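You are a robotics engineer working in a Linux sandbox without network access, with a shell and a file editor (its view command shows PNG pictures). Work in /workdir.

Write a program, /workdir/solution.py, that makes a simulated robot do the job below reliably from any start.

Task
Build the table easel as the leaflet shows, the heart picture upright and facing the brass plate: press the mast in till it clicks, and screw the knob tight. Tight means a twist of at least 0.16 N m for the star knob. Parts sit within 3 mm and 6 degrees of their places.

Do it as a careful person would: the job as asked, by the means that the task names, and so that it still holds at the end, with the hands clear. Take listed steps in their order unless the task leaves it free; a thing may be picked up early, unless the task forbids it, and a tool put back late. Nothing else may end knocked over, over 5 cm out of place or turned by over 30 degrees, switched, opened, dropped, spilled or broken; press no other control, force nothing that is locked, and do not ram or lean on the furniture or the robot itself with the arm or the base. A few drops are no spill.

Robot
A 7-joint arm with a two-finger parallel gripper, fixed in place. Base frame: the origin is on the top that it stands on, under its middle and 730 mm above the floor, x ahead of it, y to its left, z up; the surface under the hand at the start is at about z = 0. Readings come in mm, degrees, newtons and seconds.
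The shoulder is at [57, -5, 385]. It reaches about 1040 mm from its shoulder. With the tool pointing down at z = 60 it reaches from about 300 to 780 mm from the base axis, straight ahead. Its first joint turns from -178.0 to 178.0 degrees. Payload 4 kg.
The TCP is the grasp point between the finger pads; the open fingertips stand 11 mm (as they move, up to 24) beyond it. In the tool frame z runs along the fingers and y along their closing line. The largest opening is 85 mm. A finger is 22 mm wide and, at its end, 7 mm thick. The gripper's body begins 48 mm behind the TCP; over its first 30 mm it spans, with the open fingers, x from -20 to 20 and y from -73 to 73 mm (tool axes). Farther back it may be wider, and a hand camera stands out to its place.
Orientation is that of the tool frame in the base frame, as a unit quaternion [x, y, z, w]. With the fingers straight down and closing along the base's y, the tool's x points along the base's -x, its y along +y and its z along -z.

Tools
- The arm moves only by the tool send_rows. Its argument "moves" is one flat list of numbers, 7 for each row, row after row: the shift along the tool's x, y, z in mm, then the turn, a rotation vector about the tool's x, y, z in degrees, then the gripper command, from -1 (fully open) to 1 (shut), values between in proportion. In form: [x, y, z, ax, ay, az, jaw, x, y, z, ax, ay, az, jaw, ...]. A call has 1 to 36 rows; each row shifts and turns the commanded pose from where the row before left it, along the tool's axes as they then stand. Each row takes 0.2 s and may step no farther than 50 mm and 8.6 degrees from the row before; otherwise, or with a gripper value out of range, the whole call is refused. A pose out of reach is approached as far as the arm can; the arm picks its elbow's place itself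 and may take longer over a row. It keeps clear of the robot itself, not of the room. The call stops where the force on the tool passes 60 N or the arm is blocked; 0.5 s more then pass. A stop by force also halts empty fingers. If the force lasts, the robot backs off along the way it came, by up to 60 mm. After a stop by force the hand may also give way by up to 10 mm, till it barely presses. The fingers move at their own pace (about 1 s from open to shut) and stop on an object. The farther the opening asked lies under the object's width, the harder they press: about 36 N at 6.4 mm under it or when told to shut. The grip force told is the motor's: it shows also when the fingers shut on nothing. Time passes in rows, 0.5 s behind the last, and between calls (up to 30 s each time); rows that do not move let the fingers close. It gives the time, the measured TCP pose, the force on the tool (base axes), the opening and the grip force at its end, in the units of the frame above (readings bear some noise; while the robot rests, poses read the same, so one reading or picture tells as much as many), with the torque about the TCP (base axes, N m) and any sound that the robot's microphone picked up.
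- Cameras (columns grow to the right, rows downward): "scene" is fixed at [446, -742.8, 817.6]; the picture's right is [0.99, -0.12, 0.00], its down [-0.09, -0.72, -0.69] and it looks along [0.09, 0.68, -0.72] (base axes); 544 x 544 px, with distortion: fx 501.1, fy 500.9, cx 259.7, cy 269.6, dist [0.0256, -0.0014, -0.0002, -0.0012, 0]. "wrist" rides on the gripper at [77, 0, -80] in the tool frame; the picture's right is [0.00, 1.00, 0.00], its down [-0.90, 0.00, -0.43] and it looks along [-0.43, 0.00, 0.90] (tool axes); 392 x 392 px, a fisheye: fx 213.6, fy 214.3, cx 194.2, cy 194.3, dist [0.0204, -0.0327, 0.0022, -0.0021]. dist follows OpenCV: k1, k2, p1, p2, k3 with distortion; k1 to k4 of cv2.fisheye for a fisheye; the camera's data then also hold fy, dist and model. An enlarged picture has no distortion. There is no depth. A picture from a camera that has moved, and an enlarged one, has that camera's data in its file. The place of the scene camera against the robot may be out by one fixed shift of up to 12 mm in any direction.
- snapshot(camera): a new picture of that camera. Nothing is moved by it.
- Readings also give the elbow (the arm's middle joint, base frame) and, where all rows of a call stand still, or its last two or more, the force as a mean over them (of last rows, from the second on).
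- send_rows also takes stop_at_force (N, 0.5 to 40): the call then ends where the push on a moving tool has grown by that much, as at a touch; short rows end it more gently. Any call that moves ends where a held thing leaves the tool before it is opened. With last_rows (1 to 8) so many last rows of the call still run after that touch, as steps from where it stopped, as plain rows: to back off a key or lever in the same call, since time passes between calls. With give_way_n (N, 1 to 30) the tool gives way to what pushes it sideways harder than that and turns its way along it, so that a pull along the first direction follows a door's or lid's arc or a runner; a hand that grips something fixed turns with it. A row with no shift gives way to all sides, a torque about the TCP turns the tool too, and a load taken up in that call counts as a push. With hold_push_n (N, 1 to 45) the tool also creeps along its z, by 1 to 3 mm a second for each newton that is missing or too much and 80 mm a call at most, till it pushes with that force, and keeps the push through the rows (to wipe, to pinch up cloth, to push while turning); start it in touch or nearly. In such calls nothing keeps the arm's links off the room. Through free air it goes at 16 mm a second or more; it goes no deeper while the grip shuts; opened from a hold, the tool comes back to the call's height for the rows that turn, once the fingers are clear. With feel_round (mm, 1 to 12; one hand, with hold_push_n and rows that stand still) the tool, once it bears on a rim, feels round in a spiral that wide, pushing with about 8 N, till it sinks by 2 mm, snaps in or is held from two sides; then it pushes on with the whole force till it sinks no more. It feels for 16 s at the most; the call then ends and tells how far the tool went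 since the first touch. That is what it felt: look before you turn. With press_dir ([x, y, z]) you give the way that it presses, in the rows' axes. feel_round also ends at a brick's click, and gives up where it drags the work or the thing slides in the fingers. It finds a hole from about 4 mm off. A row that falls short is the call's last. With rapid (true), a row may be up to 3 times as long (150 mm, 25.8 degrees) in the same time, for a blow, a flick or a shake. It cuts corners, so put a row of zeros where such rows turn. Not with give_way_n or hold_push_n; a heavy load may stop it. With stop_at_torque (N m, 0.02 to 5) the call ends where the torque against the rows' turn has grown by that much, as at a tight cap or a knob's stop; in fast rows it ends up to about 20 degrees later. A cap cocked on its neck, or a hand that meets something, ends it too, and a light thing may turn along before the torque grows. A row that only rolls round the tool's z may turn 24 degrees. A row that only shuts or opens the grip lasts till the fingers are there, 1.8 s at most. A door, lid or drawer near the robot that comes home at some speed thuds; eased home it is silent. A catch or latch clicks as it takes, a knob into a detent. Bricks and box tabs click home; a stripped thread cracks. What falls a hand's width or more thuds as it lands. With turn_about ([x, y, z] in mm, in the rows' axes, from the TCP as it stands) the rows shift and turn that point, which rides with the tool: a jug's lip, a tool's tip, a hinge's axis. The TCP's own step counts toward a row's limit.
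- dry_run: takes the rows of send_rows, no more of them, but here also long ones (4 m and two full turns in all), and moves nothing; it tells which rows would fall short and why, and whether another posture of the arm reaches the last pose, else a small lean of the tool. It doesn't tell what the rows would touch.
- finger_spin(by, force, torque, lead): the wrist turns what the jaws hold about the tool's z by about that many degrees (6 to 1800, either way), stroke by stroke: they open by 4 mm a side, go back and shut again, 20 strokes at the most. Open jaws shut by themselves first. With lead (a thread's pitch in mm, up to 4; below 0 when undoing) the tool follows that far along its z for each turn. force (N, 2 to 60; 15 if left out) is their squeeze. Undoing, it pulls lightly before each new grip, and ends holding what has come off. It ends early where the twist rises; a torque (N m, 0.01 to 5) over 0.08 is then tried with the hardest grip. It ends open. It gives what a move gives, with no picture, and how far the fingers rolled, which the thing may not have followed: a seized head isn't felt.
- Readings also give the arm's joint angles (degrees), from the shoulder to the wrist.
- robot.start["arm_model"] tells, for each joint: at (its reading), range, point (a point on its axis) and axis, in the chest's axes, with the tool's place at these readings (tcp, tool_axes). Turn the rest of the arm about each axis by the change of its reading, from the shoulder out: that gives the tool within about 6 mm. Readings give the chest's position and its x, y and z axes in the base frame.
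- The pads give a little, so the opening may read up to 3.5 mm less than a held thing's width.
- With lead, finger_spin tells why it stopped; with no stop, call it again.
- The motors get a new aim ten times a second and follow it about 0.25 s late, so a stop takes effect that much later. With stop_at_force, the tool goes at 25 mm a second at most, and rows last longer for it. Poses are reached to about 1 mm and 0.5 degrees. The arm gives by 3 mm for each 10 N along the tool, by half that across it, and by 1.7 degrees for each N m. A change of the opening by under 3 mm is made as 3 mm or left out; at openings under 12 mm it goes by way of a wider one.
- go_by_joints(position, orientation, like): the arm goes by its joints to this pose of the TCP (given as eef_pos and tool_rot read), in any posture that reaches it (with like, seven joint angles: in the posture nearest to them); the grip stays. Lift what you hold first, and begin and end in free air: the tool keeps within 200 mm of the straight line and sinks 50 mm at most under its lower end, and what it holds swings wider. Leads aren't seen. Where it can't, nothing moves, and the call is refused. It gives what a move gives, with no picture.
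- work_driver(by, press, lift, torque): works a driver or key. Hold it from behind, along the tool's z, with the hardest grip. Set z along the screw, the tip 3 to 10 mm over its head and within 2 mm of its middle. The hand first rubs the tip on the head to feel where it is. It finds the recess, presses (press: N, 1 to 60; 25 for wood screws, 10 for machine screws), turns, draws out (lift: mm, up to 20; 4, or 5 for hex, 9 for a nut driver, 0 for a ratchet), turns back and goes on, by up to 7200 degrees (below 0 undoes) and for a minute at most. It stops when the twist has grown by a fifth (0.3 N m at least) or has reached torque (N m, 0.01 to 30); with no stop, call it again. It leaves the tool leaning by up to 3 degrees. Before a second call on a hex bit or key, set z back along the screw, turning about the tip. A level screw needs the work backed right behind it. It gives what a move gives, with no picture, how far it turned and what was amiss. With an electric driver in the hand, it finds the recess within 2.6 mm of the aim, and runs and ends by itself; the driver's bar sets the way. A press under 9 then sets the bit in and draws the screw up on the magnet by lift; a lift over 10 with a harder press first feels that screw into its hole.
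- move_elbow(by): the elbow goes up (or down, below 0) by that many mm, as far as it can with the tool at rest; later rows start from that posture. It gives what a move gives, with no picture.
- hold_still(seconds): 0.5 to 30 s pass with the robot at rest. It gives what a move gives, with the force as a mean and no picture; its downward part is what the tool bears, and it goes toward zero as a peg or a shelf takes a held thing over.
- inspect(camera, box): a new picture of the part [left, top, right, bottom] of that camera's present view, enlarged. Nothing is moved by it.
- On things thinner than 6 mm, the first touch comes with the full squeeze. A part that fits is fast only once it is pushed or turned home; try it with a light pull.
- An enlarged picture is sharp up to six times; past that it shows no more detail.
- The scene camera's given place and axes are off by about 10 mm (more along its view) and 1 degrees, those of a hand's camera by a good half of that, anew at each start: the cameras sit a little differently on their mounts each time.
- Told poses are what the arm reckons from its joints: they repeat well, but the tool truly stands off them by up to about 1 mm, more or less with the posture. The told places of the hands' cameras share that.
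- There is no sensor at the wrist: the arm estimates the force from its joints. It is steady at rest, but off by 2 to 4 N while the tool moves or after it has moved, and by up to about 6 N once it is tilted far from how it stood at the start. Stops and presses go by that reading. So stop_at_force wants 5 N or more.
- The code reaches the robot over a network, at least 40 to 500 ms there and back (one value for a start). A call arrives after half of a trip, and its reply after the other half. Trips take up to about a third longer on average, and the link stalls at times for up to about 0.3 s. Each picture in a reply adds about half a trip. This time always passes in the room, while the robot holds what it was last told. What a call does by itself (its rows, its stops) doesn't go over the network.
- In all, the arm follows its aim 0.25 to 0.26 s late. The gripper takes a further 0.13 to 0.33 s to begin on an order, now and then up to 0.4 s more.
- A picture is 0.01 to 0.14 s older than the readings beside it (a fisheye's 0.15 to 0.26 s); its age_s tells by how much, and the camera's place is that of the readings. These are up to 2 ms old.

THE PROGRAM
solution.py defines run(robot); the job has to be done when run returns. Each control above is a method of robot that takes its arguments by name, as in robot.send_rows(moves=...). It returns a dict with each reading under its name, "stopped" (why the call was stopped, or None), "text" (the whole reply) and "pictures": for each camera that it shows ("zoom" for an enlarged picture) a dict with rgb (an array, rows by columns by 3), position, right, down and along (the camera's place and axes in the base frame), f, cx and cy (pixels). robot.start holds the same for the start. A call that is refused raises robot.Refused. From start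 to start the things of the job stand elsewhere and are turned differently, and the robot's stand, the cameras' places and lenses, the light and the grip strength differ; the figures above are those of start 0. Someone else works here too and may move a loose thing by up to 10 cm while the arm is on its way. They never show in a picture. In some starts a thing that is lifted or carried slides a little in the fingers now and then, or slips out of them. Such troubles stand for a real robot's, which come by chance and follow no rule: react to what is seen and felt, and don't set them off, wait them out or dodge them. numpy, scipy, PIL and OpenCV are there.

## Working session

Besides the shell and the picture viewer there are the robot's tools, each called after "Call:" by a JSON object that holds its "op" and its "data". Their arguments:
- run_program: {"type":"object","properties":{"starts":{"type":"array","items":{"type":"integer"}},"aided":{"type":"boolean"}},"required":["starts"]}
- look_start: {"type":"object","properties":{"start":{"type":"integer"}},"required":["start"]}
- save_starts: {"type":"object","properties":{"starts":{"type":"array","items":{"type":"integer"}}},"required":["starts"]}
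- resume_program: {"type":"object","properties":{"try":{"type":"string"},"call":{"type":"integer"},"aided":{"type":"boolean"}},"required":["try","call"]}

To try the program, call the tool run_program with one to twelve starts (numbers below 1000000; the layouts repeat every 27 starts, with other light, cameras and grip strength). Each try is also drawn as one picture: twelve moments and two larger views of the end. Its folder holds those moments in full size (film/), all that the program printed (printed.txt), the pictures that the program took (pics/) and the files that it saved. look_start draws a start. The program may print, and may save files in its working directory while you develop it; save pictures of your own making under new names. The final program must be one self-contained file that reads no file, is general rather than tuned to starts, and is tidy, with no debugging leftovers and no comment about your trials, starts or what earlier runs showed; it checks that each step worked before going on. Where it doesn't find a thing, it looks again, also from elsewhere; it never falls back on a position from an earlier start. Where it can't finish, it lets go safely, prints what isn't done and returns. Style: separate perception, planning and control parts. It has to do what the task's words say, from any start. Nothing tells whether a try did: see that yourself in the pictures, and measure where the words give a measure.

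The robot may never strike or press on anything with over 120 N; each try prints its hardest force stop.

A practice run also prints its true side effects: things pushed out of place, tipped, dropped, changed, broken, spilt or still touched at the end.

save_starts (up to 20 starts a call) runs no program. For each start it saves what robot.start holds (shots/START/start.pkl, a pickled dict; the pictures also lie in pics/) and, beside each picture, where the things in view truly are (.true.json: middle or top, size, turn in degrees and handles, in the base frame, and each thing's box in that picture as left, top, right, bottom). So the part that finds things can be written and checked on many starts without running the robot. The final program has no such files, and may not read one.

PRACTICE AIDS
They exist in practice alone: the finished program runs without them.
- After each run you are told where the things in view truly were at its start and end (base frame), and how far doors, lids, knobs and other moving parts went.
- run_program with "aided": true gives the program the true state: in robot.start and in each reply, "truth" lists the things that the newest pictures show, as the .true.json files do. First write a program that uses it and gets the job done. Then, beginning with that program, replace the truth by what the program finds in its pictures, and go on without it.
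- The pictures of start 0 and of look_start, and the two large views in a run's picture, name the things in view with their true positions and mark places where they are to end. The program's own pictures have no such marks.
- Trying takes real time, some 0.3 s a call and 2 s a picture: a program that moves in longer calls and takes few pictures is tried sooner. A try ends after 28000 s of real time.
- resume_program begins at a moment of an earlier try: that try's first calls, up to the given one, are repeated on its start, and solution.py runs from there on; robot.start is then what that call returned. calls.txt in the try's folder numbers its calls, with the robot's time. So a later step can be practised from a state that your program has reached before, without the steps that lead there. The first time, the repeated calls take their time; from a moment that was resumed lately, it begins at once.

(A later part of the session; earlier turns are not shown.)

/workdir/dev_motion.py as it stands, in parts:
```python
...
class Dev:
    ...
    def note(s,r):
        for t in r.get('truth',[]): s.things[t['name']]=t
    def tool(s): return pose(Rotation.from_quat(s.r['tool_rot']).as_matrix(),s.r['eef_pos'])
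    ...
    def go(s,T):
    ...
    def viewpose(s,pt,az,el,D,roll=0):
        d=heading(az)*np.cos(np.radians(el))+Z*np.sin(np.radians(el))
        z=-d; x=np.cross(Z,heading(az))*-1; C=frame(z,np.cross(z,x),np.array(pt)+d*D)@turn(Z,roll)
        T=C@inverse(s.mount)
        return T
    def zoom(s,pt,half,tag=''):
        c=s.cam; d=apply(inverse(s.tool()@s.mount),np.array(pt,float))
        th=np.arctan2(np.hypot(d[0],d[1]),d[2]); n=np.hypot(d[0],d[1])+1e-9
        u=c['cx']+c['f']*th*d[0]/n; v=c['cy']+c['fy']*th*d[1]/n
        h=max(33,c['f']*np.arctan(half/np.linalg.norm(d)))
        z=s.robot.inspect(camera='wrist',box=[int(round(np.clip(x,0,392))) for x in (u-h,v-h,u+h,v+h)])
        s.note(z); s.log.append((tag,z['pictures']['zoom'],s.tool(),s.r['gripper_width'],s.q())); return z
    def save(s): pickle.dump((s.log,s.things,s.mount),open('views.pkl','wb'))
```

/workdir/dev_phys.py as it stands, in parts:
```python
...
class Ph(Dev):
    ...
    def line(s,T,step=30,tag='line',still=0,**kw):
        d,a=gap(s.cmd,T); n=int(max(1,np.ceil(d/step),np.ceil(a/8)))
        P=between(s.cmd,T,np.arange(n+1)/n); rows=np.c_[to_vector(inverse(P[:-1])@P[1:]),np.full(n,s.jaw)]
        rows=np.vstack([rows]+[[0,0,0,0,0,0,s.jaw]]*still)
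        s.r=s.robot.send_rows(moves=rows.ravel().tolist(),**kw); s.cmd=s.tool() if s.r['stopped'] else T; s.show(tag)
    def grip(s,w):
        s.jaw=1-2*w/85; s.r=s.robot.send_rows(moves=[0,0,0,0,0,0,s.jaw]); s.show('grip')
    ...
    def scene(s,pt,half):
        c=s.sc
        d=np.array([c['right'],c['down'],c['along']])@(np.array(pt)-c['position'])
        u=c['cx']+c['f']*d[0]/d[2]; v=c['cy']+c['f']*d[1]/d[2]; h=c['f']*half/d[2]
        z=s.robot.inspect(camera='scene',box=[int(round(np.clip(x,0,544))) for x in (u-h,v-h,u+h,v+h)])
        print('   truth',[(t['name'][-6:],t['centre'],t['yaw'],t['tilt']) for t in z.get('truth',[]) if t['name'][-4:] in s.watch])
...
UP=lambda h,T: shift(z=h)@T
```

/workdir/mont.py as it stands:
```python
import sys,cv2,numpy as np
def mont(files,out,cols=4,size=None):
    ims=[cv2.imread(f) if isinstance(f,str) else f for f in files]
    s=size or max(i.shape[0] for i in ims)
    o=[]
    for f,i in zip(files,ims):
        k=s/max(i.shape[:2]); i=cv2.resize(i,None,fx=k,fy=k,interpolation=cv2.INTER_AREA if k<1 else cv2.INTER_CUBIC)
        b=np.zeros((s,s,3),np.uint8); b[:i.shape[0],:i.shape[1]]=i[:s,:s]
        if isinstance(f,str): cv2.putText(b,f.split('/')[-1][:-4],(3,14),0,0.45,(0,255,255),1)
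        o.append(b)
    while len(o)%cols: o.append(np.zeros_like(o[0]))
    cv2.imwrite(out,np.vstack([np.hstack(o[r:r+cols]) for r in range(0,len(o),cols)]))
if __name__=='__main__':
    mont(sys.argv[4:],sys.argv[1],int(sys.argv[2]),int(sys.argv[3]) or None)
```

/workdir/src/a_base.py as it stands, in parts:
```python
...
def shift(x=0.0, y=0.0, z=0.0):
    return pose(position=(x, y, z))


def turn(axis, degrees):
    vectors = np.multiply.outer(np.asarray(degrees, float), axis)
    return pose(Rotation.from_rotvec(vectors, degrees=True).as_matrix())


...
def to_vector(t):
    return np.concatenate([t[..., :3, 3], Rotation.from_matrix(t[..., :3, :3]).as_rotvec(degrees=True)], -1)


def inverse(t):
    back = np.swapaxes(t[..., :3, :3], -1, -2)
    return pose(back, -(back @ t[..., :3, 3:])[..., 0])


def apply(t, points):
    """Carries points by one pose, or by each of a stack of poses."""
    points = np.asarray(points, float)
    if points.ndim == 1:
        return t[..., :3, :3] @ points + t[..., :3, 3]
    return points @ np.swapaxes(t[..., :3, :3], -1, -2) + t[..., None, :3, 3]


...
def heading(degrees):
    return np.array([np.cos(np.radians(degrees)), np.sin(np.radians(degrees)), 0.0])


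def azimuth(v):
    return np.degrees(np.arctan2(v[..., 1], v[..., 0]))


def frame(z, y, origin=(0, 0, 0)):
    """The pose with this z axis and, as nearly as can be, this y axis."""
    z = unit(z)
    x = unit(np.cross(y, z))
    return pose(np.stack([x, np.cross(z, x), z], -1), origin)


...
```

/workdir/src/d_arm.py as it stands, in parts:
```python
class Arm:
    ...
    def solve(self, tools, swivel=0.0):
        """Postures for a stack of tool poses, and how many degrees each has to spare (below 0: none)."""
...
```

```bash
cd /workdir; d=$(ls -d runs/* | tail -1); echo $d; head -32 $d/printed.txt | cut -c1-220; python3 mont.py v/a.png 6 300 $(ls $d/pics/*zoom.png | head -12) $(ls $d/pics/*zoom.png | tail -1)
```

```text
runs/008_start0
(array([[ 4.21580060e+00,  5.77957548e+01,  0.00000000e+00,
         6.55640925e+01, -7.83923256e+00,  4.88016400e+01,
         4.09489155e+01],
       [-1.04211111e-01,  3.59854824e+01,  0.00000000e+00,
         1.02111213e+02,  1.14744290e+01,  4.77981707e+01,
        -1.30053715e+02]]), array([40.80163997, 39.79817068]))
joint [717.8, 81.8, 261.6] F [-0.9, -0.2, -1.6] M [-0.06, -0.14, 0.03] w 75.2 0.0 |  
grip [717.8, 81.8, 261.2] F [-1.1, -0.4, -1.9] M [-0.02, -0.17, 0.03] w 40.0 0.0 |  
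line [717.9, 81.9, 131.5] F [0.1, 0.2, -0.3] M [0.02, 0.07, -0.18] w 40.0 0.1 |  
grip [717.6, 81.7, 131.3] F [0.5, 0.1, -0.5] M [0.03, 0.07, -0.2] w 16.0 35.4 |  
line [717.4, 81.7, 261.7] F [1.2, -1.2, -3.3] M [0.26, 0.27, 0.04] w 16.0 35.5 |  
joint [494.6, -44.7, 260.1] F [8.7, -1.3, 1.1] M [-0.05, -0.45, 0.08] w 17.6 35.6 |  
line [495.8, -47.9, 207.8] F [7.8, -4.4, 7.1] M [-0.53, -0.64, 0.38] w 17.9 35.7 |  
   truth [('icture', [485.0, -84.0, 143.0], -120.0, 9)]
h5 [504.1, -49.4, 205.0] F [3.2, -2.7, -2.9] M [-0.41, -0.77, 0.14] w 16.3 36.1 | stopped in row 6: the force on the tool changed by as much as was asked; the commanded pose now lies on the row's line, as far along as th
grip [507.0, -48.4, 205.6] F [5.6, 0.0, -1.9] M [-0.04, 0.07, 0.26] w 31.2 3.8 |  
line [501.8, -40.7, 242.8] F [1.6, -0.9, -0.8] M [0.18, 0.4, -0.1] w 30.4 0.1 |  
line [503.0, -40.7, 283.5] F [-0.3, 0.9, -1.6] M [-0.18, 0.12, 0.18] w 30.4 0.1 |  
   truth [('icture', [595.0, -63.0, 25.0], -105.0, 73)]
(array([[ 9.21526213e+00,  6.14157601e+01,  0.00000000e+00,
         7.90050317e+01, -1.05260655e-02,  3.95744297e+01,
         2.76932103e+01],
       [-1.14550002e+01,  3.11483022e+01,  0.00000000e+00,
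         1.07217795e+02, -4.80268551e-03,  4.16291200e+01,
        -1.10539732e+02]]), array([31.57442972, 33.62911995]))
grip [502.9, -40.8, 282.9] F [-0.3, 0.9, -1.5] M [-0.16, 0.12, 0.18] w 75.5 0.1 |  
joint [622.7, 92.2, 274.2] F [1.4, -0.6, 0.7] M [0.2, 0.31, -0.07] w 75.5 0.1 |  
line [623.0, 93.3, 34.5] F [1.3, -1.2, -2.5] M [0.18, 0.32, -0.12] w 75.5 0.0 |  
grip [622.1, 93.0, 34.6] F [0.6, -0.9, -3.1] M [0.0, 0.25, -0.08] w 52.8 35.4 |  
line [622.2, 92.8, 274.1] F [0.8, 0.0, -2.4] M [0.0, 0.08, -0.03] w 52.8 35.1 |  
joint [478.4, -83.2, 260.1] F [0.3, -0.6, -1.9] M [0.15, 0.07, -0.1] w 52.8 34.8 |  
line [478.4, -82.9, 232.4] F [0.2, 0.1, -1.4] M [0.01, 0.02, -0.03] w 52.8 35.3 |  
```

View /workdir/v/a.png

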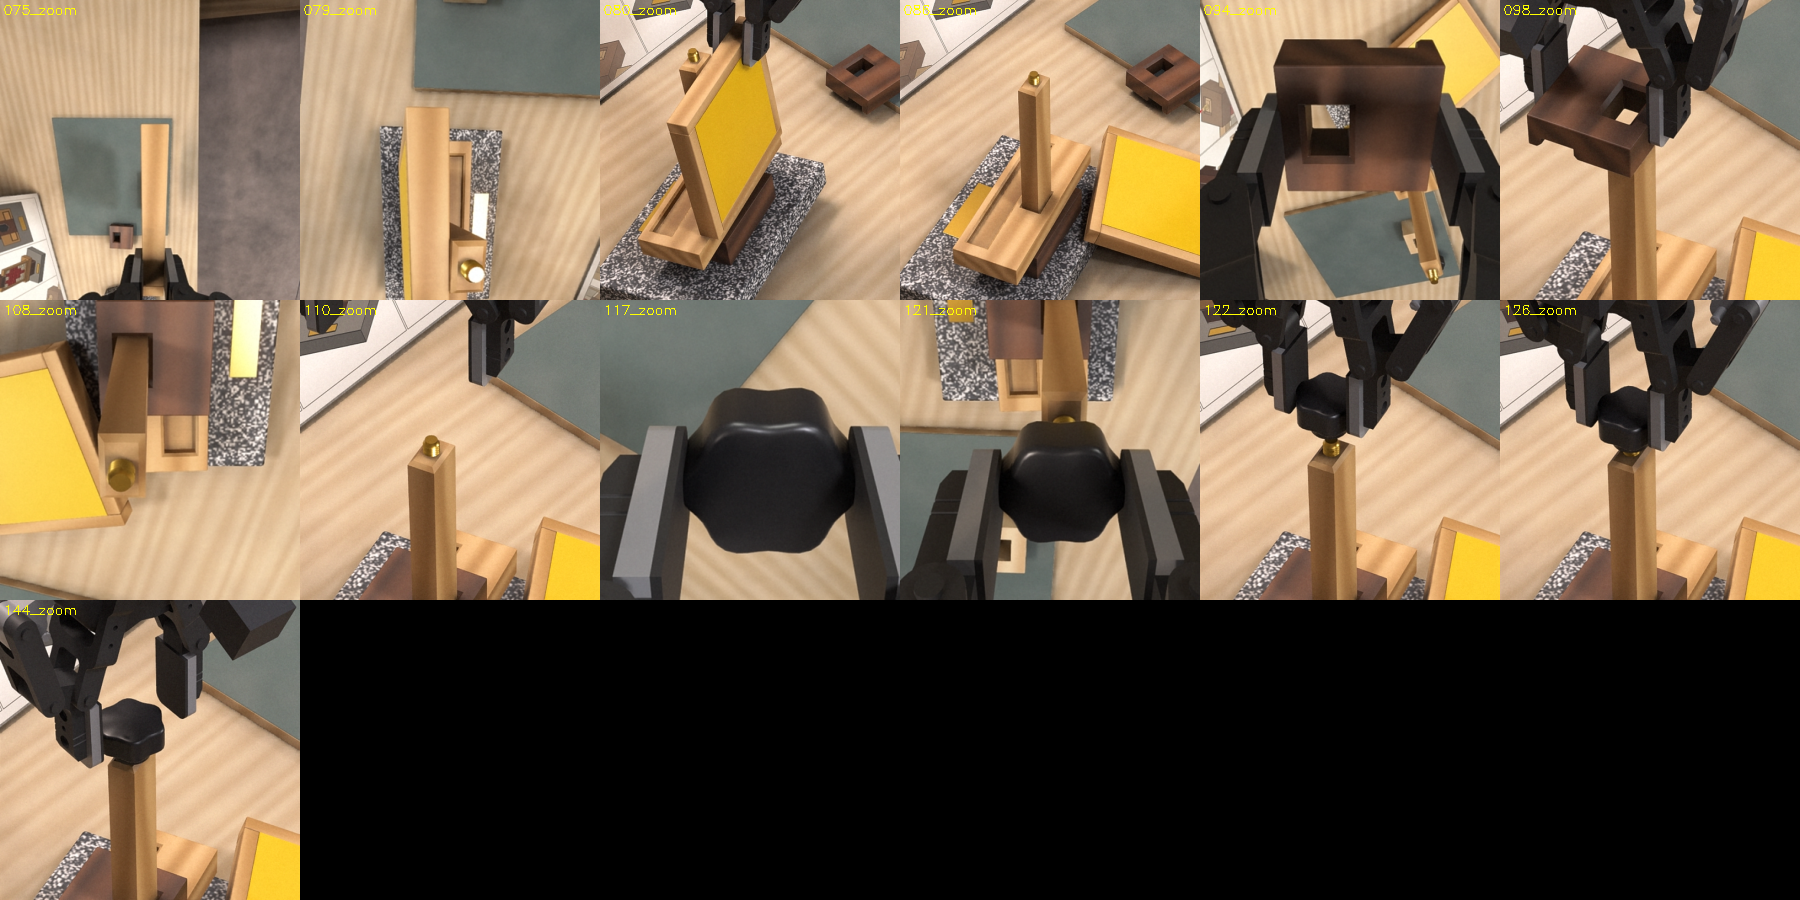

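```bash
cd /workdir; tail -4 runs/008_start0/calls.txt; cat src/a_base.py src/d_arm.py dev_motion.py dev_phys.py > solution.py; cat >> solution.py <<'EOF'
def run(robot):
    now=robot.start
    robot.start=pickle.load(open('/workdir/shots/0/start.pkl','rb'))
    d=Ph(robot); d.sc=robot.start['pictures']['scene']; d.r=now; d.cmd=d.tool(); d.jaw=-.5
    d.watch=['knob','foot']; F=shift(470.2,-78.2,2.2)@turn(Z,-122)
    d.line(UP(-61,d.cmd)); d.grip(0); T0=d.tool()
    def st(a,**kw):
        d.r=robot.send_rows(moves=[0,0,0,0,0,a,1]+[0,0,0,0,0,0,1]*2,**kw)
        print(a,np.round(to_vector(inverse(T0)@d.tool())[5],1),d.r['torque'][2],d.r.get('heard',''),d.r['stopped'] or '',end=' ; ')
    for a in [2]*8: st(a)
    d.scene(apply(F,[0,20,200.]),70)
    for a in [-3]*10+[-10]*3: st(a)
    d.scene(apply(F,[0,20,200.]),70)
    for a in [10]*2+[3]*14: st(a)
    d.scene(apply(F,[0,20,200.]),70)
    for a in [4]*12: st(a)
    d.scene(apply(F,[0,20,200.]),70)
EOF
```

```text
110 351.9 s inspect
111 395.6 s finger_spin
112 395.9 s inspect
113 397.4 s send_rows
```

Call:
{"op": "resume_program", "data": {"try": "runs/008_start0", "call": 113, "aided": true}}

```text
start 0: the program ran to its end; ended at 470 s after 55 calls; force stops 0; side effects: easel knob is still touched; picture: runs/009_start0/film.png
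truly, at the start (base frame, mm): easel foot middle [472.0, -79.0, 26.0], turned -122.0 degrees; easel ledge middle [200.0, -223.0, 18.0], turned -166.0 degrees; heart picture middle [749.0, 106.0, 68.0], turned 40.0 degrees; top holder middle [624.0, 92.0, 18.0], turned 37.0 degrees; easel mast middle [333.0, -258.0, 95.0], turned 55.0 degrees; star knob middle [296.0, -329.0, 20.0], turned 1.0 degrees; easel leaflet middle [360.0, 219.0, 133.0], turned 45.0 degrees; picture board middle [712.0, 180.0, 15.0], turned 40.0 degrees
truly, at the end (base frame, mm): easel foot middle [472.0, -79.0, 26.0], turned -122.0 degrees; easel ledge middle [480.0, -84.0, 61.0], turned -120.0 degrees; heart picture middle [597.0, -64.0, 24.0], turned -106.0 degrees; top holder middle [480.0, -84.0, 79.0], turned -122.0 degrees; easel mast middle [489.0, -89.0, 116.0], turned 58.0 degrees; star knob middle [489.0, -89.0, 204.0], turned 58.0 degrees; mast board middle [253.0, -240.0, 17.0], turned 55.0 degrees; easel leaflet middle [360.0, 219.0, 133.0], turned 45.0 degrees; picture board middle [712.0, 180.0, 15.0], turned 40.0 degrees
line [488.0, -88.8, 226.8] F [0.6, 0.8, 0.0] M [-0.14, 0.01, 0.04] w 63.7 0.0 |  
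grip [488.0, -88.6, 227.1] F [0.6, 1.5, 0.7] M [-0.17, -0.02, 0.0] w 32.0 35.6 |  
2 1.4 0.32   ; 2 3.4 0.32   ; 2 5.0 0.69   ; 2 7.3 0.43   ; 2 8.8 0.49   ; 2 11.0 0.32   ; 2 13.6 0.28   ; 2 15.8 0.17   ;    truth [('l foot', [472.0, -79.0, 26.0], -122.0, 0), ('r knob', [489.0, -89.0, 204.0], 58.0, 0)]
-3 13.6 -0.24   ; -3 10.4 -0.29   ; -3 7.6 -0.09   ; -3 4.4 -0.28   ; -3 1.6 -0.07   ; -3 -1.7 -0.12   ; -3 -4.8 -0.11   ; -3 -7.7 -0.02   ; -3 -10.7 0.0   ; -3 -13.8 -0.04   ; -10 -23.8 0.09   ; -10 -33.8 0.04   ; -10 -44.0 -0.03   ;    truth [('l foot', [472.0, -79.0, 26.0], -122.0, 0), ('r knob', [489.0, -89.0, 204.0], 119.0, 0)]
10 -34.2 -0.03   ; 10 -24.1 -0.03   ; 3 -21.0 0.09   ; 3 -18.0 0.04   ; 3 -15.0 0.05   ; 3 -12.2 0.05   ; 3 -9.1 -0.01   ; 3 -6.0 0.05   ; 3 -3.1 0.17   ; 3 -0.4 0.12   ; 3 2.8 0.24   ; 3 5.7 0.21   ; 3 8.7 0.17   ; 3 11.7 0.27   ; 3 14.4 0.28   ; 3 17.6 0.17   ;    truth [('l foot', [472.0, -79.0, 26.0], -122.0, 0), ('r knob', [489.0, -89.0, 204.0], 58.0, 0)]
4 20.8 0.62   ; 4 24.5 0.75   ; 4 28.6 0.68   ; 4 32.8 0.63   ; 4 37.2 0.4   ; 4 41.0 0.42   ; 4 45.5 0.24   ; 4 49.3 0.44   ; 4 52.7 0.83   ; 4 56.8 0.63   ; 4 60.8 0.63   ; 4 64.8 0.66   ;    truth [('l foot', [472.0, -79.0, 26.0], -122.0, 0), ('r knob', [489.0, -89.0, 204.0], 58.0, 0)]
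```

```bash
cd /workdir; d=$(ls -d runs/* | tail -1); echo $d; head -c 1200 $d/printed.txt
```

```text
runs/009_start0
line [488.0, -88.8, 226.8] F [0.6, 0.8, 0.0] M [-0.14, 0.01, 0.04] w 63.7 0.0 |  
grip [488.0, -88.6, 227.1] F [0.6, 1.5, 0.7] M [-0.17, -0.02, 0.0] w 32.0 35.6 |  
2 1.4 0.32   ; 2 3.4 0.32   ; 2 5.0 0.69   ; 2 7.3 0.43   ; 2 8.8 0.49   ; 2 11.0 0.32   ; 2 13.6 0.28   ; 2 15.8 0.17   ;    truth [('l foot', [472.0, -79.0, 26.0], -122.0, 0), ('r knob', [489.0, -89.0, 204.0], 58.0, 0)]
-3 13.6 -0.24   ; -3 10.4 -0.29   ; -3 7.6 -0.09   ; -3 4.4 -0.28   ; -3 1.6 -0.07   ; -3 -1.7 -0.12   ; -3 -4.8 -0.11   ; -3 -7.7 -0.02   ; -3 -10.7 0.0   ; -3 -13.8 -0.04   ; -10 -23.8 0.09   ; -10 -33.8 0.04   ; -10 -44.0 -0.03   ;    truth [('l foot', [472.0, -79.0, 26.0], -122.0, 0), ('r knob', [489.0, -89.0, 204.0], 119.0, 0)]
10 -34.2 -0.03   ; 10 -24.1 -0.03   ; 3 -21.0 0.09   ; 3 -18.0 0.04   ; 3 -15.0 0.05   ; 3 -12.2 0.05   ; 3 -9.1 -0.01   ; 3 -6.0 0.05   ; 3 -3.1 0.17   ; 3 -0.4 0.12   ; 3 2.8 0.24   ; 3 5.7 0.21   ; 3 8.7 0.17   ; 3 11.7 0.27   ; 3 14.4 0.28   ; 3 17.6 0.17   ;    truth [('l foot', [472.0, -79.0, 26.0], -122.0, 0), ('r knob', [489.0, -89.0, 204.0], 58.0, 0)]
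4 20.8 0.62   ; 4 24.5 0.75   ; 4 28.6 0.68   ; 4 32.8 0.63   ; 4 37.2 0.4   ; 4 41.0 0.42   ; 4 45.5 0.24   ; 4 49
```

```bash
cd /workdir; ls -ld --time-style=full-iso runs/* | awk '{print $7,$9}' | cut -c1-8,19-; ls -l --time-style=full-iso dev_phys.py dims3.py solution.py dev_motion.py | awk '{print $7,$9}'
```

```text
09:07:51 runs/002_start0
09:15:39 runs/004_start0
09:19:52 runs/005_start11
09:27:15 runs/006_start0
09:36:42 runs/007_start0
09:49:29 runs/008_start0
10:01:48 runs/009_start0
09:22:14.266071466 dev_motion.py
09:37:19.650284446 dev_phys.py
09:32:35.305945788 dims3.py
09:50:06.746885191 solution.py
```

```bash
cd /workdir; grep -h "stopped in row" runs/008_start0/printed.txt | head -2; cat src/a_base.py src/d_arm.py dev_motion.py > solution.py; cat >> solution.py <<'EOF'
def run(robot):
    import time
    t0=time.time()
    d=Dev(robot); c=robot.start['pictures']['scene']
    aim=c['position']-c['along']*c['position'][2]/c['along'][2]
    az=azimuth(aim-[60,0,0]); print('aim',aim,az)
    def box(b,tag):
        z=robot.inspect(camera='wrist',box=b); d.note(z); d.log.append((tag,z['pictures']['zoom'],d.tool(),d.r['gripper_width'],d.q()))
    out=heading(az)
    C=frame(-Z*np.cos(.14)+out*np.sin(.14),-out,np.array([60,0,530])+out*410); T=C@inverse(d.mount)
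    q,sp=d.arm.solve(T[None]); print(q,sp,T[:3,3])
    d.r=robot.go_by_joints(position=T[:3,3].tolist(),orientation=Rotation.from_matrix(T[:3,:3]).as_quat().tolist(),like=q[0].tolist())
    box([25,25,363,363],'wide')
    for b in ([48,48,214,214],[174,48,340,214],[48,174,214,340],[174,174,340,340]): box(b,'tile')
    for n,h in (('easel foot',125),('easel mast',110),('easel ledge',90),('heart picture',100),('top holder',60),('star knob',45)):
        if n in d.things: d.zoom(d.things[n]['centre'],h,n)
    c=d.things['easel foot']['centre'][:2]+[40]; az=azimuth(np.array(c)-[60,0,0])
    for a,e,D in ((0,45,250),(115,66,290),(-115,82,250)):
        for da,de,dD in ((0,0,0),(20,0,0),(-20,0,0),(0,10,40),(0,0,80)):
            if d.go(d.viewpose(c,az+a+da,e+de,D+dD)): d.zoom(c,85,'cal'); break
    d.save(); print(time.time()-t0)
EOF
```

```text
h5 [504.1, -49.4, 205.0] F [3.2, -2.7, -2.9] M [-0.41, -0.77, 0.14] w 16.3 36.1 | stopped in row 6: the force on the tool changed by as much as was asked; the commanded pose now lies on the row's line, as far along as the tool got {'stopped in row 6': "the force on the tool changed by as much as was asked; the commanded pose now lies on the row's line, as far along as the tool got"}
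```

Call:
{"op": "run_program", "data": {"starts": [2,3,5,9,13,14,15,21,22,24,34,39], "aided": true}}

```text
start 2: the program ran to its end; ended at 40 s after 21 calls; force stops 0; side effects: none; picture: runs/010_start2/film.png
truly, at the start (base frame, mm): easel foot middle [515.0, -12.0, 26.0], turned -83.0 degrees; easel ledge middle [339.0, -138.0, 18.0], turned -54.0 degrees; heart picture middle [748.0, 192.0, 68.0], turned 71.0 degrees; top holder middle [542.0, 235.0, 16.0], turned 21.0 degrees; easel mast middle [328.0, -253.0, 95.0], turned 33.0 degrees; star knob middle [235.0, -224.0, 20.0], turned -70.0 degrees; mast board middle [262.0, -207.0, 17.0], turned 33.0 degrees
truly, at the end (base frame, mm): easel foot middle [515.0, -12.0, 26.0], turned -83.0 degrees; easel ledge middle [339.0, -138.0, 18.0], turned -54.0 degrees; heart picture middle [748.0, 192.0, 68.0], turned 71.0 degrees; top holder middle [542.0, 235.0, 16.0], turned 21.0 degrees; easel mast middle [328.0, -253.0, 95.0], turned 33.0 degrees; star knob middle [235.0, -224.0, 20.0], turned -70.0 degrees; picture board middle [678.0, 237.0, 15.0], turned 71.0 degrees; mast board middle [262.0, -207.0, 17.0], turned 33.0 degrees; easel leaflet middle [286.0, 311.0, 133.0], turned 61.0 degrees
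aim [406.65039845 -34.27611688   0.        ] -5.646939795491138
[[ -5.76910037  -9.43609963   0.         122.1100045   -0.16006018
   33.83002775   0.31660004]] [22.8899955] [450.02479002 -37.58281642 420.4726839 ]
86.84421849250793

start 3: the program ran to its end; ended at 45 s after 21 calls; force stops 0; side effects: none; picture: runs/010_start3/film.png
truly, at the start (base frame, mm): easel foot middle [457.0, 407.0, 26.0], turned 3.0 degrees; easel ledge middle [680.0, 267.0, 18.0], turned 14.0 degrees; heart picture middle [204.0, 399.0, 68.0], turned -178.0 degrees; top holder middle [179.0, 324.0, 18.0], turned 134.0 degrees; easel mast middle [723.0, 420.0, 95.0], turned -171.0 degrees; star knob middle [683.0, 358.0, 20.0], turned -3.0 degrees; picture board middle [187.0, 318.0, 15.0], turned -178.0 degrees; easel leaflet middle [503.0, 51.0, 133.0], turned -175.0 degrees
truly, at the end (base frame, mm): easel foot middle [457.0, 407.0, 26.0], turned 3.0 degrees; easel ledge middle [680.0, 267.0, 18.0], turned 14.0 degrees; heart picture middle [204.0, 399.0, 68.0], turned -178.0 degrees; top holder middle [179.0, 324.0, 18.0], turned 134.0 degrees; easel mast middle [723.0, 420.0, 95.0], turned -171.0 degrees; star knob middle [683.0, 358.0, 20.0], turned -3.0 degrees; picture board middle [187.0, 318.0, 15.0], turned -178.0 degrees; mast board middle [764.0, 351.0, 17.0], turned -171.0 degrees; easel leaflet middle [503.0, 51.0, 133.0], turned -175.0 degrees
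aim [363.37642458 370.13623836   0.        ] 50.66077207010197
[[ 50.09768331  -9.62521652   0.         122.6408413   -0.52677732
   33.39333108   0.95042493]] [22.3591587] [307.93400602 301.10656058 418.90030702]
96.13933825492859

start 5: the program ran to its end; ended at 46 s after 21 calls; force stops 0; side effects: none; picture: runs/010_start5/film.png
truly, at the start (base frame, mm): easel foot middle [586.0, 78.0, 26.0], turned 162.0 degrees; easel ledge middle [373.0, -251.0, 17.0], turned -36.0 degrees; heart picture middle [863.0, 217.0, 68.0], turned 35.0 degrees; top holder middle [687.0, 299.0, 18.0], turned 11.0 degrees; easel mast middle [492.0, -140.0, 95.0], turned 53.0 degrees; star knob middle [544.0, -142.0, 20.0], turned -168.0 degrees; easel leaflet middle [392.0, 254.0, 133.0], turned 39.0 degrees
truly, at the end (base frame, mm): easel foot middle [586.0, 78.0, 26.0], turned 162.0 degrees; easel ledge middle [373.0, -251.0, 17.0], turned -36.0 degrees; heart picture middle [863.0, 217.0, 68.0], turned 35.0 degrees; top holder middle [687.0, 299.0, 18.0], turned 11.0 degrees; easel mast middle [492.0, -140.0, 95.0], turned 53.0 degrees; star knob middle [544.0, -142.0, 20.0], turned -168.0 degrees; easel leaflet middle [392.0, 254.0, 133.0], turned 39.0 degrees; mast board middle [414.0, -119.0, 17.0], turned 53.0 degrees; picture board middle [833.0, 294.0, 15.0], turned 35.0 degrees
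aim [6.79736789e+02 1.32055853e+02 5.68434189e-14] 12.028898074648438
[[ 11.24681382  -9.42872012   0.         122.13314342  -0.997848
   33.91896364   1.52341957]] [22.86685658] [442.87230274  80.6737915  420.00465374]
86.44924783706665

start 9: the program ran to its end; ended at 35 s after 21 calls; force stops 0; side effects: none; picture: runs/010_start9/film.png
truly, at the start (base frame, mm): easel foot middle [452.0, 42.0, 26.0], turned 8.0 degrees; easel ledge middle [205.0, -65.0, 18.0], turned -134.0 degrees; heart picture middle [707.0, 196.0, 68.0], turned 56.0 degrees; top holder middle [593.0, 133.0, 16.0], turned 81.0 degrees; easel mast middle [314.0, -225.0, 95.0], turned 39.0 degrees; star knob middle [378.0, -88.0, 11.0], turned -159.0 degrees; mast board middle [244.0, -185.0, 17.0], turned 39.0 degrees
truly, at the end (base frame, mm): easel foot middle [452.0, 42.0, 26.0], turned 8.0 degrees; easel ledge middle [205.0, -65.0, 18.0], turned -134.0 degrees; heart picture middle [707.0, 196.0, 68.0], turned 56.0 degrees; top holder middle [593.0, 133.0, 16.0], turned 81.0 degrees; easel mast middle [314.0, -225.0, 95.0], turned 39.0 degrees; star knob middle [378.0, -88.0, 11.0], turned -159.0 degrees; easel leaflet middle [312.0, 296.0, 133.0], turned 43.0 degrees; picture board middle [651.0, 257.0, 15.0], turned 56.0 degrees; mast board middle [244.0, -185.0, 17.0], turned 39.0 degrees
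aim [571.83200869 111.27832971   0.        ] 12.265896263908374
[[ 1.22842800e+01 -9.61295051e+00  0.00000000e+00  1.22465195e+02
   2.02350598e-02  3.36925711e+01 -8.80744131e-02]] [22.53480526] [440.88183776  84.21799664 419.3873689 ]
78.16451406478882

start 13: the program ran to its end; ended at 39 s after 21 calls; force stops 0; side effects: none; picture: runs/010_start13/film.png
truly, at the start (base frame, mm): easel foot middle [628.0, 83.0, 26.0], turned -176.0 degrees; easel ledge middle [412.0, -61.0, 18.0], turned -27.0 degrees; heart picture middle [869.0, 210.0, 68.0], turned 46.0 degrees; top holder middle [721.0, 237.0, 18.0], turned -21.0 degrees; easel mast middle [485.0, -164.0, 95.0], turned 54.0 degrees; star knob middle [370.0, -133.0, 20.0], turned -180.0 degrees; mast board middle [406.0, -145.0, 17.0], turned 54.0 degrees
truly, at the end (base frame, mm): easel foot middle [628.0, 83.0, 26.0], turned -176.0 degrees; easel ledge middle [412.0, -61.0, 18.0], turned -27.0 degrees; heart picture middle [869.0, 210.0, 68.0], turned 46.0 degrees; top holder middle [721.0, 237.0, 18.0], turned -21.0 degrees; easel mast middle [485.0, -164.0, 95.0], turned 54.0 degrees; star knob middle [370.0, -133.0, 20.0], turned -180.0 degrees; easel leaflet middle [398.0, 239.0, 133.0], turned 47.0 degrees; picture board middle [825.0, 280.0, 15.0], turned 46.0 degrees; mast board middle [406.0, -145.0, 17.0], turned 54.0 degrees
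aim [749.97204369 129.9162708    0.        ] 10.663490479424691
[[ 10.05627599  -9.59896289   0.         122.33291367  -0.61818008
   33.69201005   0.99272638]] [22.66708633] [444.28032303  71.448493   420.31233955]
84.35517263412476

start 14: the program ran to its end; ended at 42 s after 21 calls; force stops 0; side effects: none; picture: runs/010_start14/film.png
truly, at the start (base frame, mm): easel foot middle [475.0, 46.0, 26.0], turned -110.0 degrees; easel ledge middle [206.0, -164.0, 18.0], turned 24.0 degrees; heart picture middle [769.0, 169.0, 68.0], turned 56.0 degrees; top holder middle [560.0, 244.0, 15.0], turned 171.0 degrees; easel mast middle [304.0, -205.0, 95.0], turned 35.0 degrees; star knob middle [247.0, -241.0, 20.0], turned -54.0 degrees; easel leaflet middle [272.0, 269.0, 133.0], turned 39.0 degrees; picture board middle [714.0, 231.0, 15.0], turned 56.0 degrees
truly, at the end (base frame, mm): easel foot middle [475.0, 46.0, 26.0], turned -110.0 degrees; easel ledge middle [206.0, -164.0, 18.0], turned 24.0 degrees; heart picture middle [769.0, 169.0, 68.0], turned 56.0 degrees; top holder middle [560.0, 244.0, 15.0], turned 171.0 degrees; easel mast middle [304.0, -205.0, 95.0], turned 35.0 degrees; star knob middle [247.0, -241.0, 20.0], turned -54.0 degrees; easel leaflet middle [272.0, 269.0, 133.0], turned 39.0 degrees; picture board middle [714.0, 231.0, 15.0], turned 56.0 degrees; mast board middle [236.0, -161.0, 17.0], turned 35.0 degrees
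aim [582.13345762  85.56239782   0.        ] 9.306386870040727
[[ 9.25000108e+00 -9.56227077e+00  0.00000000e+00  1.22270206e+02
  -6.73985349e-02  3.38918881e+01  4.10503763e-02]] [22.72979352] [445.19469758  64.32273399 420.23520121]
83.01392698287964

start 15: the program ran to its end; ended at 34 s after 21 calls; force stops 0; side effects: none; picture: runs/010_start15/film.png
truly, at the start (base frame, mm): easel foot middle [361.0, 311.0, 26.0], turned -18.0 degrees; easel ledge middle [560.0, 260.0, 18.0], turned -47.0 degrees; heart picture middle [73.0, 476.0, 68.0], turned -179.0 degrees; top holder middle [29.0, 397.0, 18.0], turned -139.0 degrees; easel mast middle [648.0, 419.0, 95.0], turned 161.0 degrees; star knob middle [767.0, 333.0, 20.0], turned -121.0 degrees; picture board middle [54.0, 396.0, 15.0], turned -179.0 degrees
truly, at the end (base frame, mm): easel foot middle [361.0, 311.0, 26.0], turned -18.0 degrees; easel ledge middle [560.0, 260.0, 18.0], turned -47.0 degrees; heart picture middle [73.0, 476.0, 68.0], turned -179.0 degrees; top holder middle [29.0, 397.0, 18.0], turned -139.0 degrees; easel mast middle [648.0, 419.0, 95.0], turned 161.0 degrees; star knob middle [767.0, 333.0, 20.0], turned -121.0 degrees; easel leaflet middle [435.0, 36.0, 133.0], turned -172.0 degrees; mast board middle [653.0, 338.0, 17.0], turned 161.0 degrees; picture board middle [54.0, 396.0, 15.0], turned -179.0 degrees
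aim [ 2.33581324e+02  3.61698936e+02 -1.13686838e-13] 64.3633929600034
[[ 64.11006385  -9.58273858   0.         122.20145133  -0.30330517
   33.98169922   0.36010202]] [22.79854867] [228.48232595 352.41008032 420.43254441]
77.35486340522766

start 21: the program ran to its end; ended at 39 s after 21 calls; force stops 0; side effects: none; picture: runs/010_start21/film.png
truly, at the start (base frame, mm): easel foot middle [525.0, 65.0, 26.0], turned 128.0 degrees; easel ledge middle [370.0, -4.0, 18.0], turned -32.0 degrees; heart picture middle [737.0, 237.0, 68.0], turned 38.0 degrees; top holder middle [676.0, 149.0, 18.0], turned 123.0 degrees; easel mast middle [362.0, -150.0, 95.0], turned 38.0 degrees; star knob middle [342.0, -265.0, 11.0], turned -138.0 degrees; mast board middle [292.0, -110.0, 17.0], turned 38.0 degrees
truly, at the end (base frame, mm): easel foot middle [525.0, 65.0, 26.0], turned 128.0 degrees; easel ledge middle [370.0, -4.0, 18.0], turned -32.0 degrees; heart picture middle [737.0, 237.0, 68.0], turned 38.0 degrees; top holder middle [676.0, 149.0, 18.0], turned 123.0 degrees; easel mast middle [362.0, -150.0, 95.0], turned 38.0 degrees; star knob middle [342.0, -265.0, 11.0], turned -138.0 degrees; picture board middle [704.0, 313.0, 15.0], turned 38.0 degrees; easel leaflet middle [263.0, 286.0, 133.0], turned 46.0 degrees; mast board middle [292.0, -110.0, 17.0], turned 38.0 degrees
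aim [643.36949675 385.18859979   0.        ] 33.43607970310881
[[ 32.83421129  -9.49672335   0.         122.16783446  -0.69211837
   33.9278862    1.09557741]] [22.83216554] [386.65153049 215.03297582 420.20105423]
66.69863367080688

start 22: the program ran to its end; ended at 38 s after 21 calls; force stops 0; side effects: none; picture: runs/010_start22/film.png
truly, at the start (base frame, mm): easel foot middle [505.0, -79.0, 26.0], turned 174.0 degrees; easel ledge middle [864.0, -291.0, 16.0], turned 54.0 degrees; heart picture middle [350.0, 179.0, 68.0], turned 105.0 degrees; top holder middle [286.0, 131.0, 18.0], turned 3.0 degrees; easel mast middle [725.0, -200.0, 95.0], turned 137.0 degrees; star knob middle [610.0, -208.0, 20.0], turned -166.0 degrees; easel leaflet middle [369.0, -313.0, 133.0], turned 135.0 degrees; mast board middle [695.0, -275.0, 17.0], turned 137.0 degrees
truly, at the end (base frame, mm): easel foot middle [505.0, -79.0, 26.0], turned 174.0 degrees; easel ledge middle [864.0, -291.0, 16.0], turned 54.0 degrees; heart picture middle [350.0, 179.0, 68.0], turned 105.0 degrees; top holder middle [286.0, 131.0, 18.0], turned 3.0 degrees; easel mast middle [725.0, -200.0, 95.0], turned 137.0 degrees; star knob middle [610.0, -208.0, 20.0], turned -166.0 degrees; easel leaflet middle [369.0, -313.0, 133.0], turned 135.0 degrees; mast board middle [695.0, -275.0, 17.0], turned 137.0 degrees; picture board middle [268.0, 177.0, 15.0], turned 105.0 degrees
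aim [522.90105462  -1.67612223   0.        ] -0.20746185165637632
[[ -0.98831337  -9.55622201   0.         122.36532268  -0.83365606
   33.64021134   1.38762651]] [22.63467732] [450.85673164  -2.82886561 419.88424757]
65.35311436653137

start 24: the program ran to its end; ended at 40 s after 21 calls; force stops 0; side effects: none; picture: runs/010_start24/film.png
truly, at the start (base frame, mm): easel foot middle [527.0, -15.0, 26.0], turned -166.0 degrees; easel ledge middle [708.0, -251.0, 18.0], turned -59.0 degrees; heart picture middle [381.0, 299.0, 68.0], turned 140.0 degrees; top holder middle [380.0, 147.0, 18.0], turned 160.0 degrees; easel mast middle [751.0, -163.0, 95.0], turned 130.0 degrees; star knob middle [844.0, -229.0, 20.0], turned -71.0 degrees; easel leaflet middle [274.0, -219.0, 133.0], turned 127.0 degrees; picture board middle [314.0, 251.0, 15.0], turned 140.0 degrees
truly, at the end (base frame, mm): easel foot middle [527.0, -15.0, 26.0], turned -166.0 degrees; easel ledge middle [708.0, -251.0, 18.0], turned -59.0 degrees; heart picture middle [381.0, 299.0, 68.0], turned 140.0 degrees; top holder middle [380.0, 147.0, 18.0], turned 160.0 degrees; easel mast middle [751.0, -163.0, 95.0], turned 130.0 degrees; star knob middle [844.0, -229.0, 20.0], turned -71.0 degrees; mast board middle [713.0, -234.0, 17.0], turned 130.0 degrees; easel leaflet middle [274.0, -219.0, 133.0], turned 127.0 degrees; picture board middle [314.0, 251.0, 15.0], turned 140.0 degrees
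aim [552.68745933  71.14708784   0.        ] 8.217058680559605
[[  7.92887705  -9.46180259   0.         122.04059282  -0.21776836
   34.02634782   0.31002072]] [22.95940718] [447.56351839  55.90939998 420.90079486]
67.71152782440186

start 34: the program ran to its end; ended at 39 s after 21 calls; force stops 0; side effects: none; picture: runs/010_start34/film.png
truly, at the start (base frame, mm): easel foot middle [501.0, 33.0, 26.0], turned 138.0 degrees; easel ledge middle [283.0, -62.0, 18.0], turned 42.0 degrees; heart picture middle [782.0, 136.0, 68.0], turned 40.0 degrees; top holder middle [661.0, 287.0, 18.0], turned -137.0 degrees; easel mast middle [376.0, -210.0, 95.0], turned 38.0 degrees; star knob middle [461.0, -213.0, 11.0], turned 7.0 degrees; easel leaflet middle [311.0, 234.0, 133.0], turned 38.0 degrees; picture board middle [746.0, 211.0, 15.0], turned 40.0 degrees
truly, at the end (base frame, mm): easel foot middle [501.0, 33.0, 26.0], turned 138.0 degrees; easel ledge middle [283.0, -62.0, 18.0], turned 42.0 degrees; heart picture middle [782.0, 136.0, 68.0], turned 40.0 degrees; top holder middle [661.0, 287.0, 18.0], turned -137.0 degrees; easel mast middle [376.0, -210.0, 95.0], turned 38.0 degrees; star knob middle [461.0, -213.0, 11.0], turned 7.0 degrees; easel leaflet middle [311.0, 234.0, 133.0], turned 38.0 degrees; picture board middle [746.0, 211.0, 15.0], turned 40.0 degrees; mast board middle [306.0, -169.0, 17.0], turned 38.0 degrees
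aim [645.53070163  93.39189894   0.        ] 9.06231827183539
[[  8.41798173  -9.54392544   0.         122.31957538  -0.70367703
   33.70724757   1.13144284]] [22.68042462] [446.07369705  60.7004195  420.25214984]
65.12372875213623

start 39: the program ran to its end; ended at 41 s after 21 calls; force stops 0; side effects: none; picture: runs/010_start39/film.png
truly, at the start (base frame, mm): easel foot middle [565.0, 16.0, 26.0], turned -178.0 degrees; easel ledge middle [388.0, -90.0, 18.0], turned -176.0 degrees; heart picture middle [813.0, 205.0, 68.0], turned 48.0 degrees; top holder middle [577.0, 257.0, 14.0], turned 137.0 degrees; easel mast middle [382.0, -206.0, 95.0], turned 30.0 degrees; star knob middle [450.0, -216.0, 20.0], turned 128.0 degrees; easel leaflet middle [276.0, 232.0, 133.0], turned 36.0 degrees; mast board middle [319.0, -156.0, 17.0], turned 30.0 degrees
truly, at the end (base frame, mm): easel foot middle [565.0, 16.0, 26.0], turned -178.0 degrees; easel ledge middle [388.0, -90.0, 18.0], turned -176.0 degrees; heart picture middle [813.0, 205.0, 68.0], turned 48.0 degrees; top holder middle [577.0, 257.0, 14.0], turned 137.0 degrees; easel mast middle [382.0, -206.0, 95.0], turned 30.0 degrees; star knob middle [450.0, -216.0, 20.0], turned 128.0 degrees; mast board middle [319.0, -156.0, 17.0], turned 30.0 degrees; picture board middle [766.0, 274.0, 15.0], turned 48.0 degrees; easel leaflet middle [276.0, 232.0, 133.0], turned 36.0 degrees
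aim [601.20711615  96.0456881    0.        ] 10.063262930277352
[[ 9.95261103e+00 -9.41822590e+00  0.00000000e+00  1.22266960e+02
  -9.65033771e-02  3.37126524e+01  2.05657076e-01]] [22.7330398] [445.33635083  69.30525037 419.76967768]
83.21213173866272
```

```bash
cd /workdir; ls -ld --time-style=full-iso runs/* | tail -12 | awk '{print $7,$9}' | cut -c1-8,19- | tr '\n' ' '; python3 mont.py v/a.png 4 392 $(for d in $(ls -d runs/* | tail -12); do ls $d/pics/*zoom.png | head -1; done)
```

```text
10:09:38 runs/010_start13 10:10:25 runs/010_start14 10:09:32 runs/010_start15 10:09:38 runs/010_start2 10:10:56 runs/010_start21 10:10:53 runs/010_start22 10:10:51 runs/010_start24 10:09:47 runs/010_start3 10:11:00 runs/010_start34 10:10:27 runs/010_start39 10:10:30 runs/010_start5 10:10:14 runs/010_start9 
```

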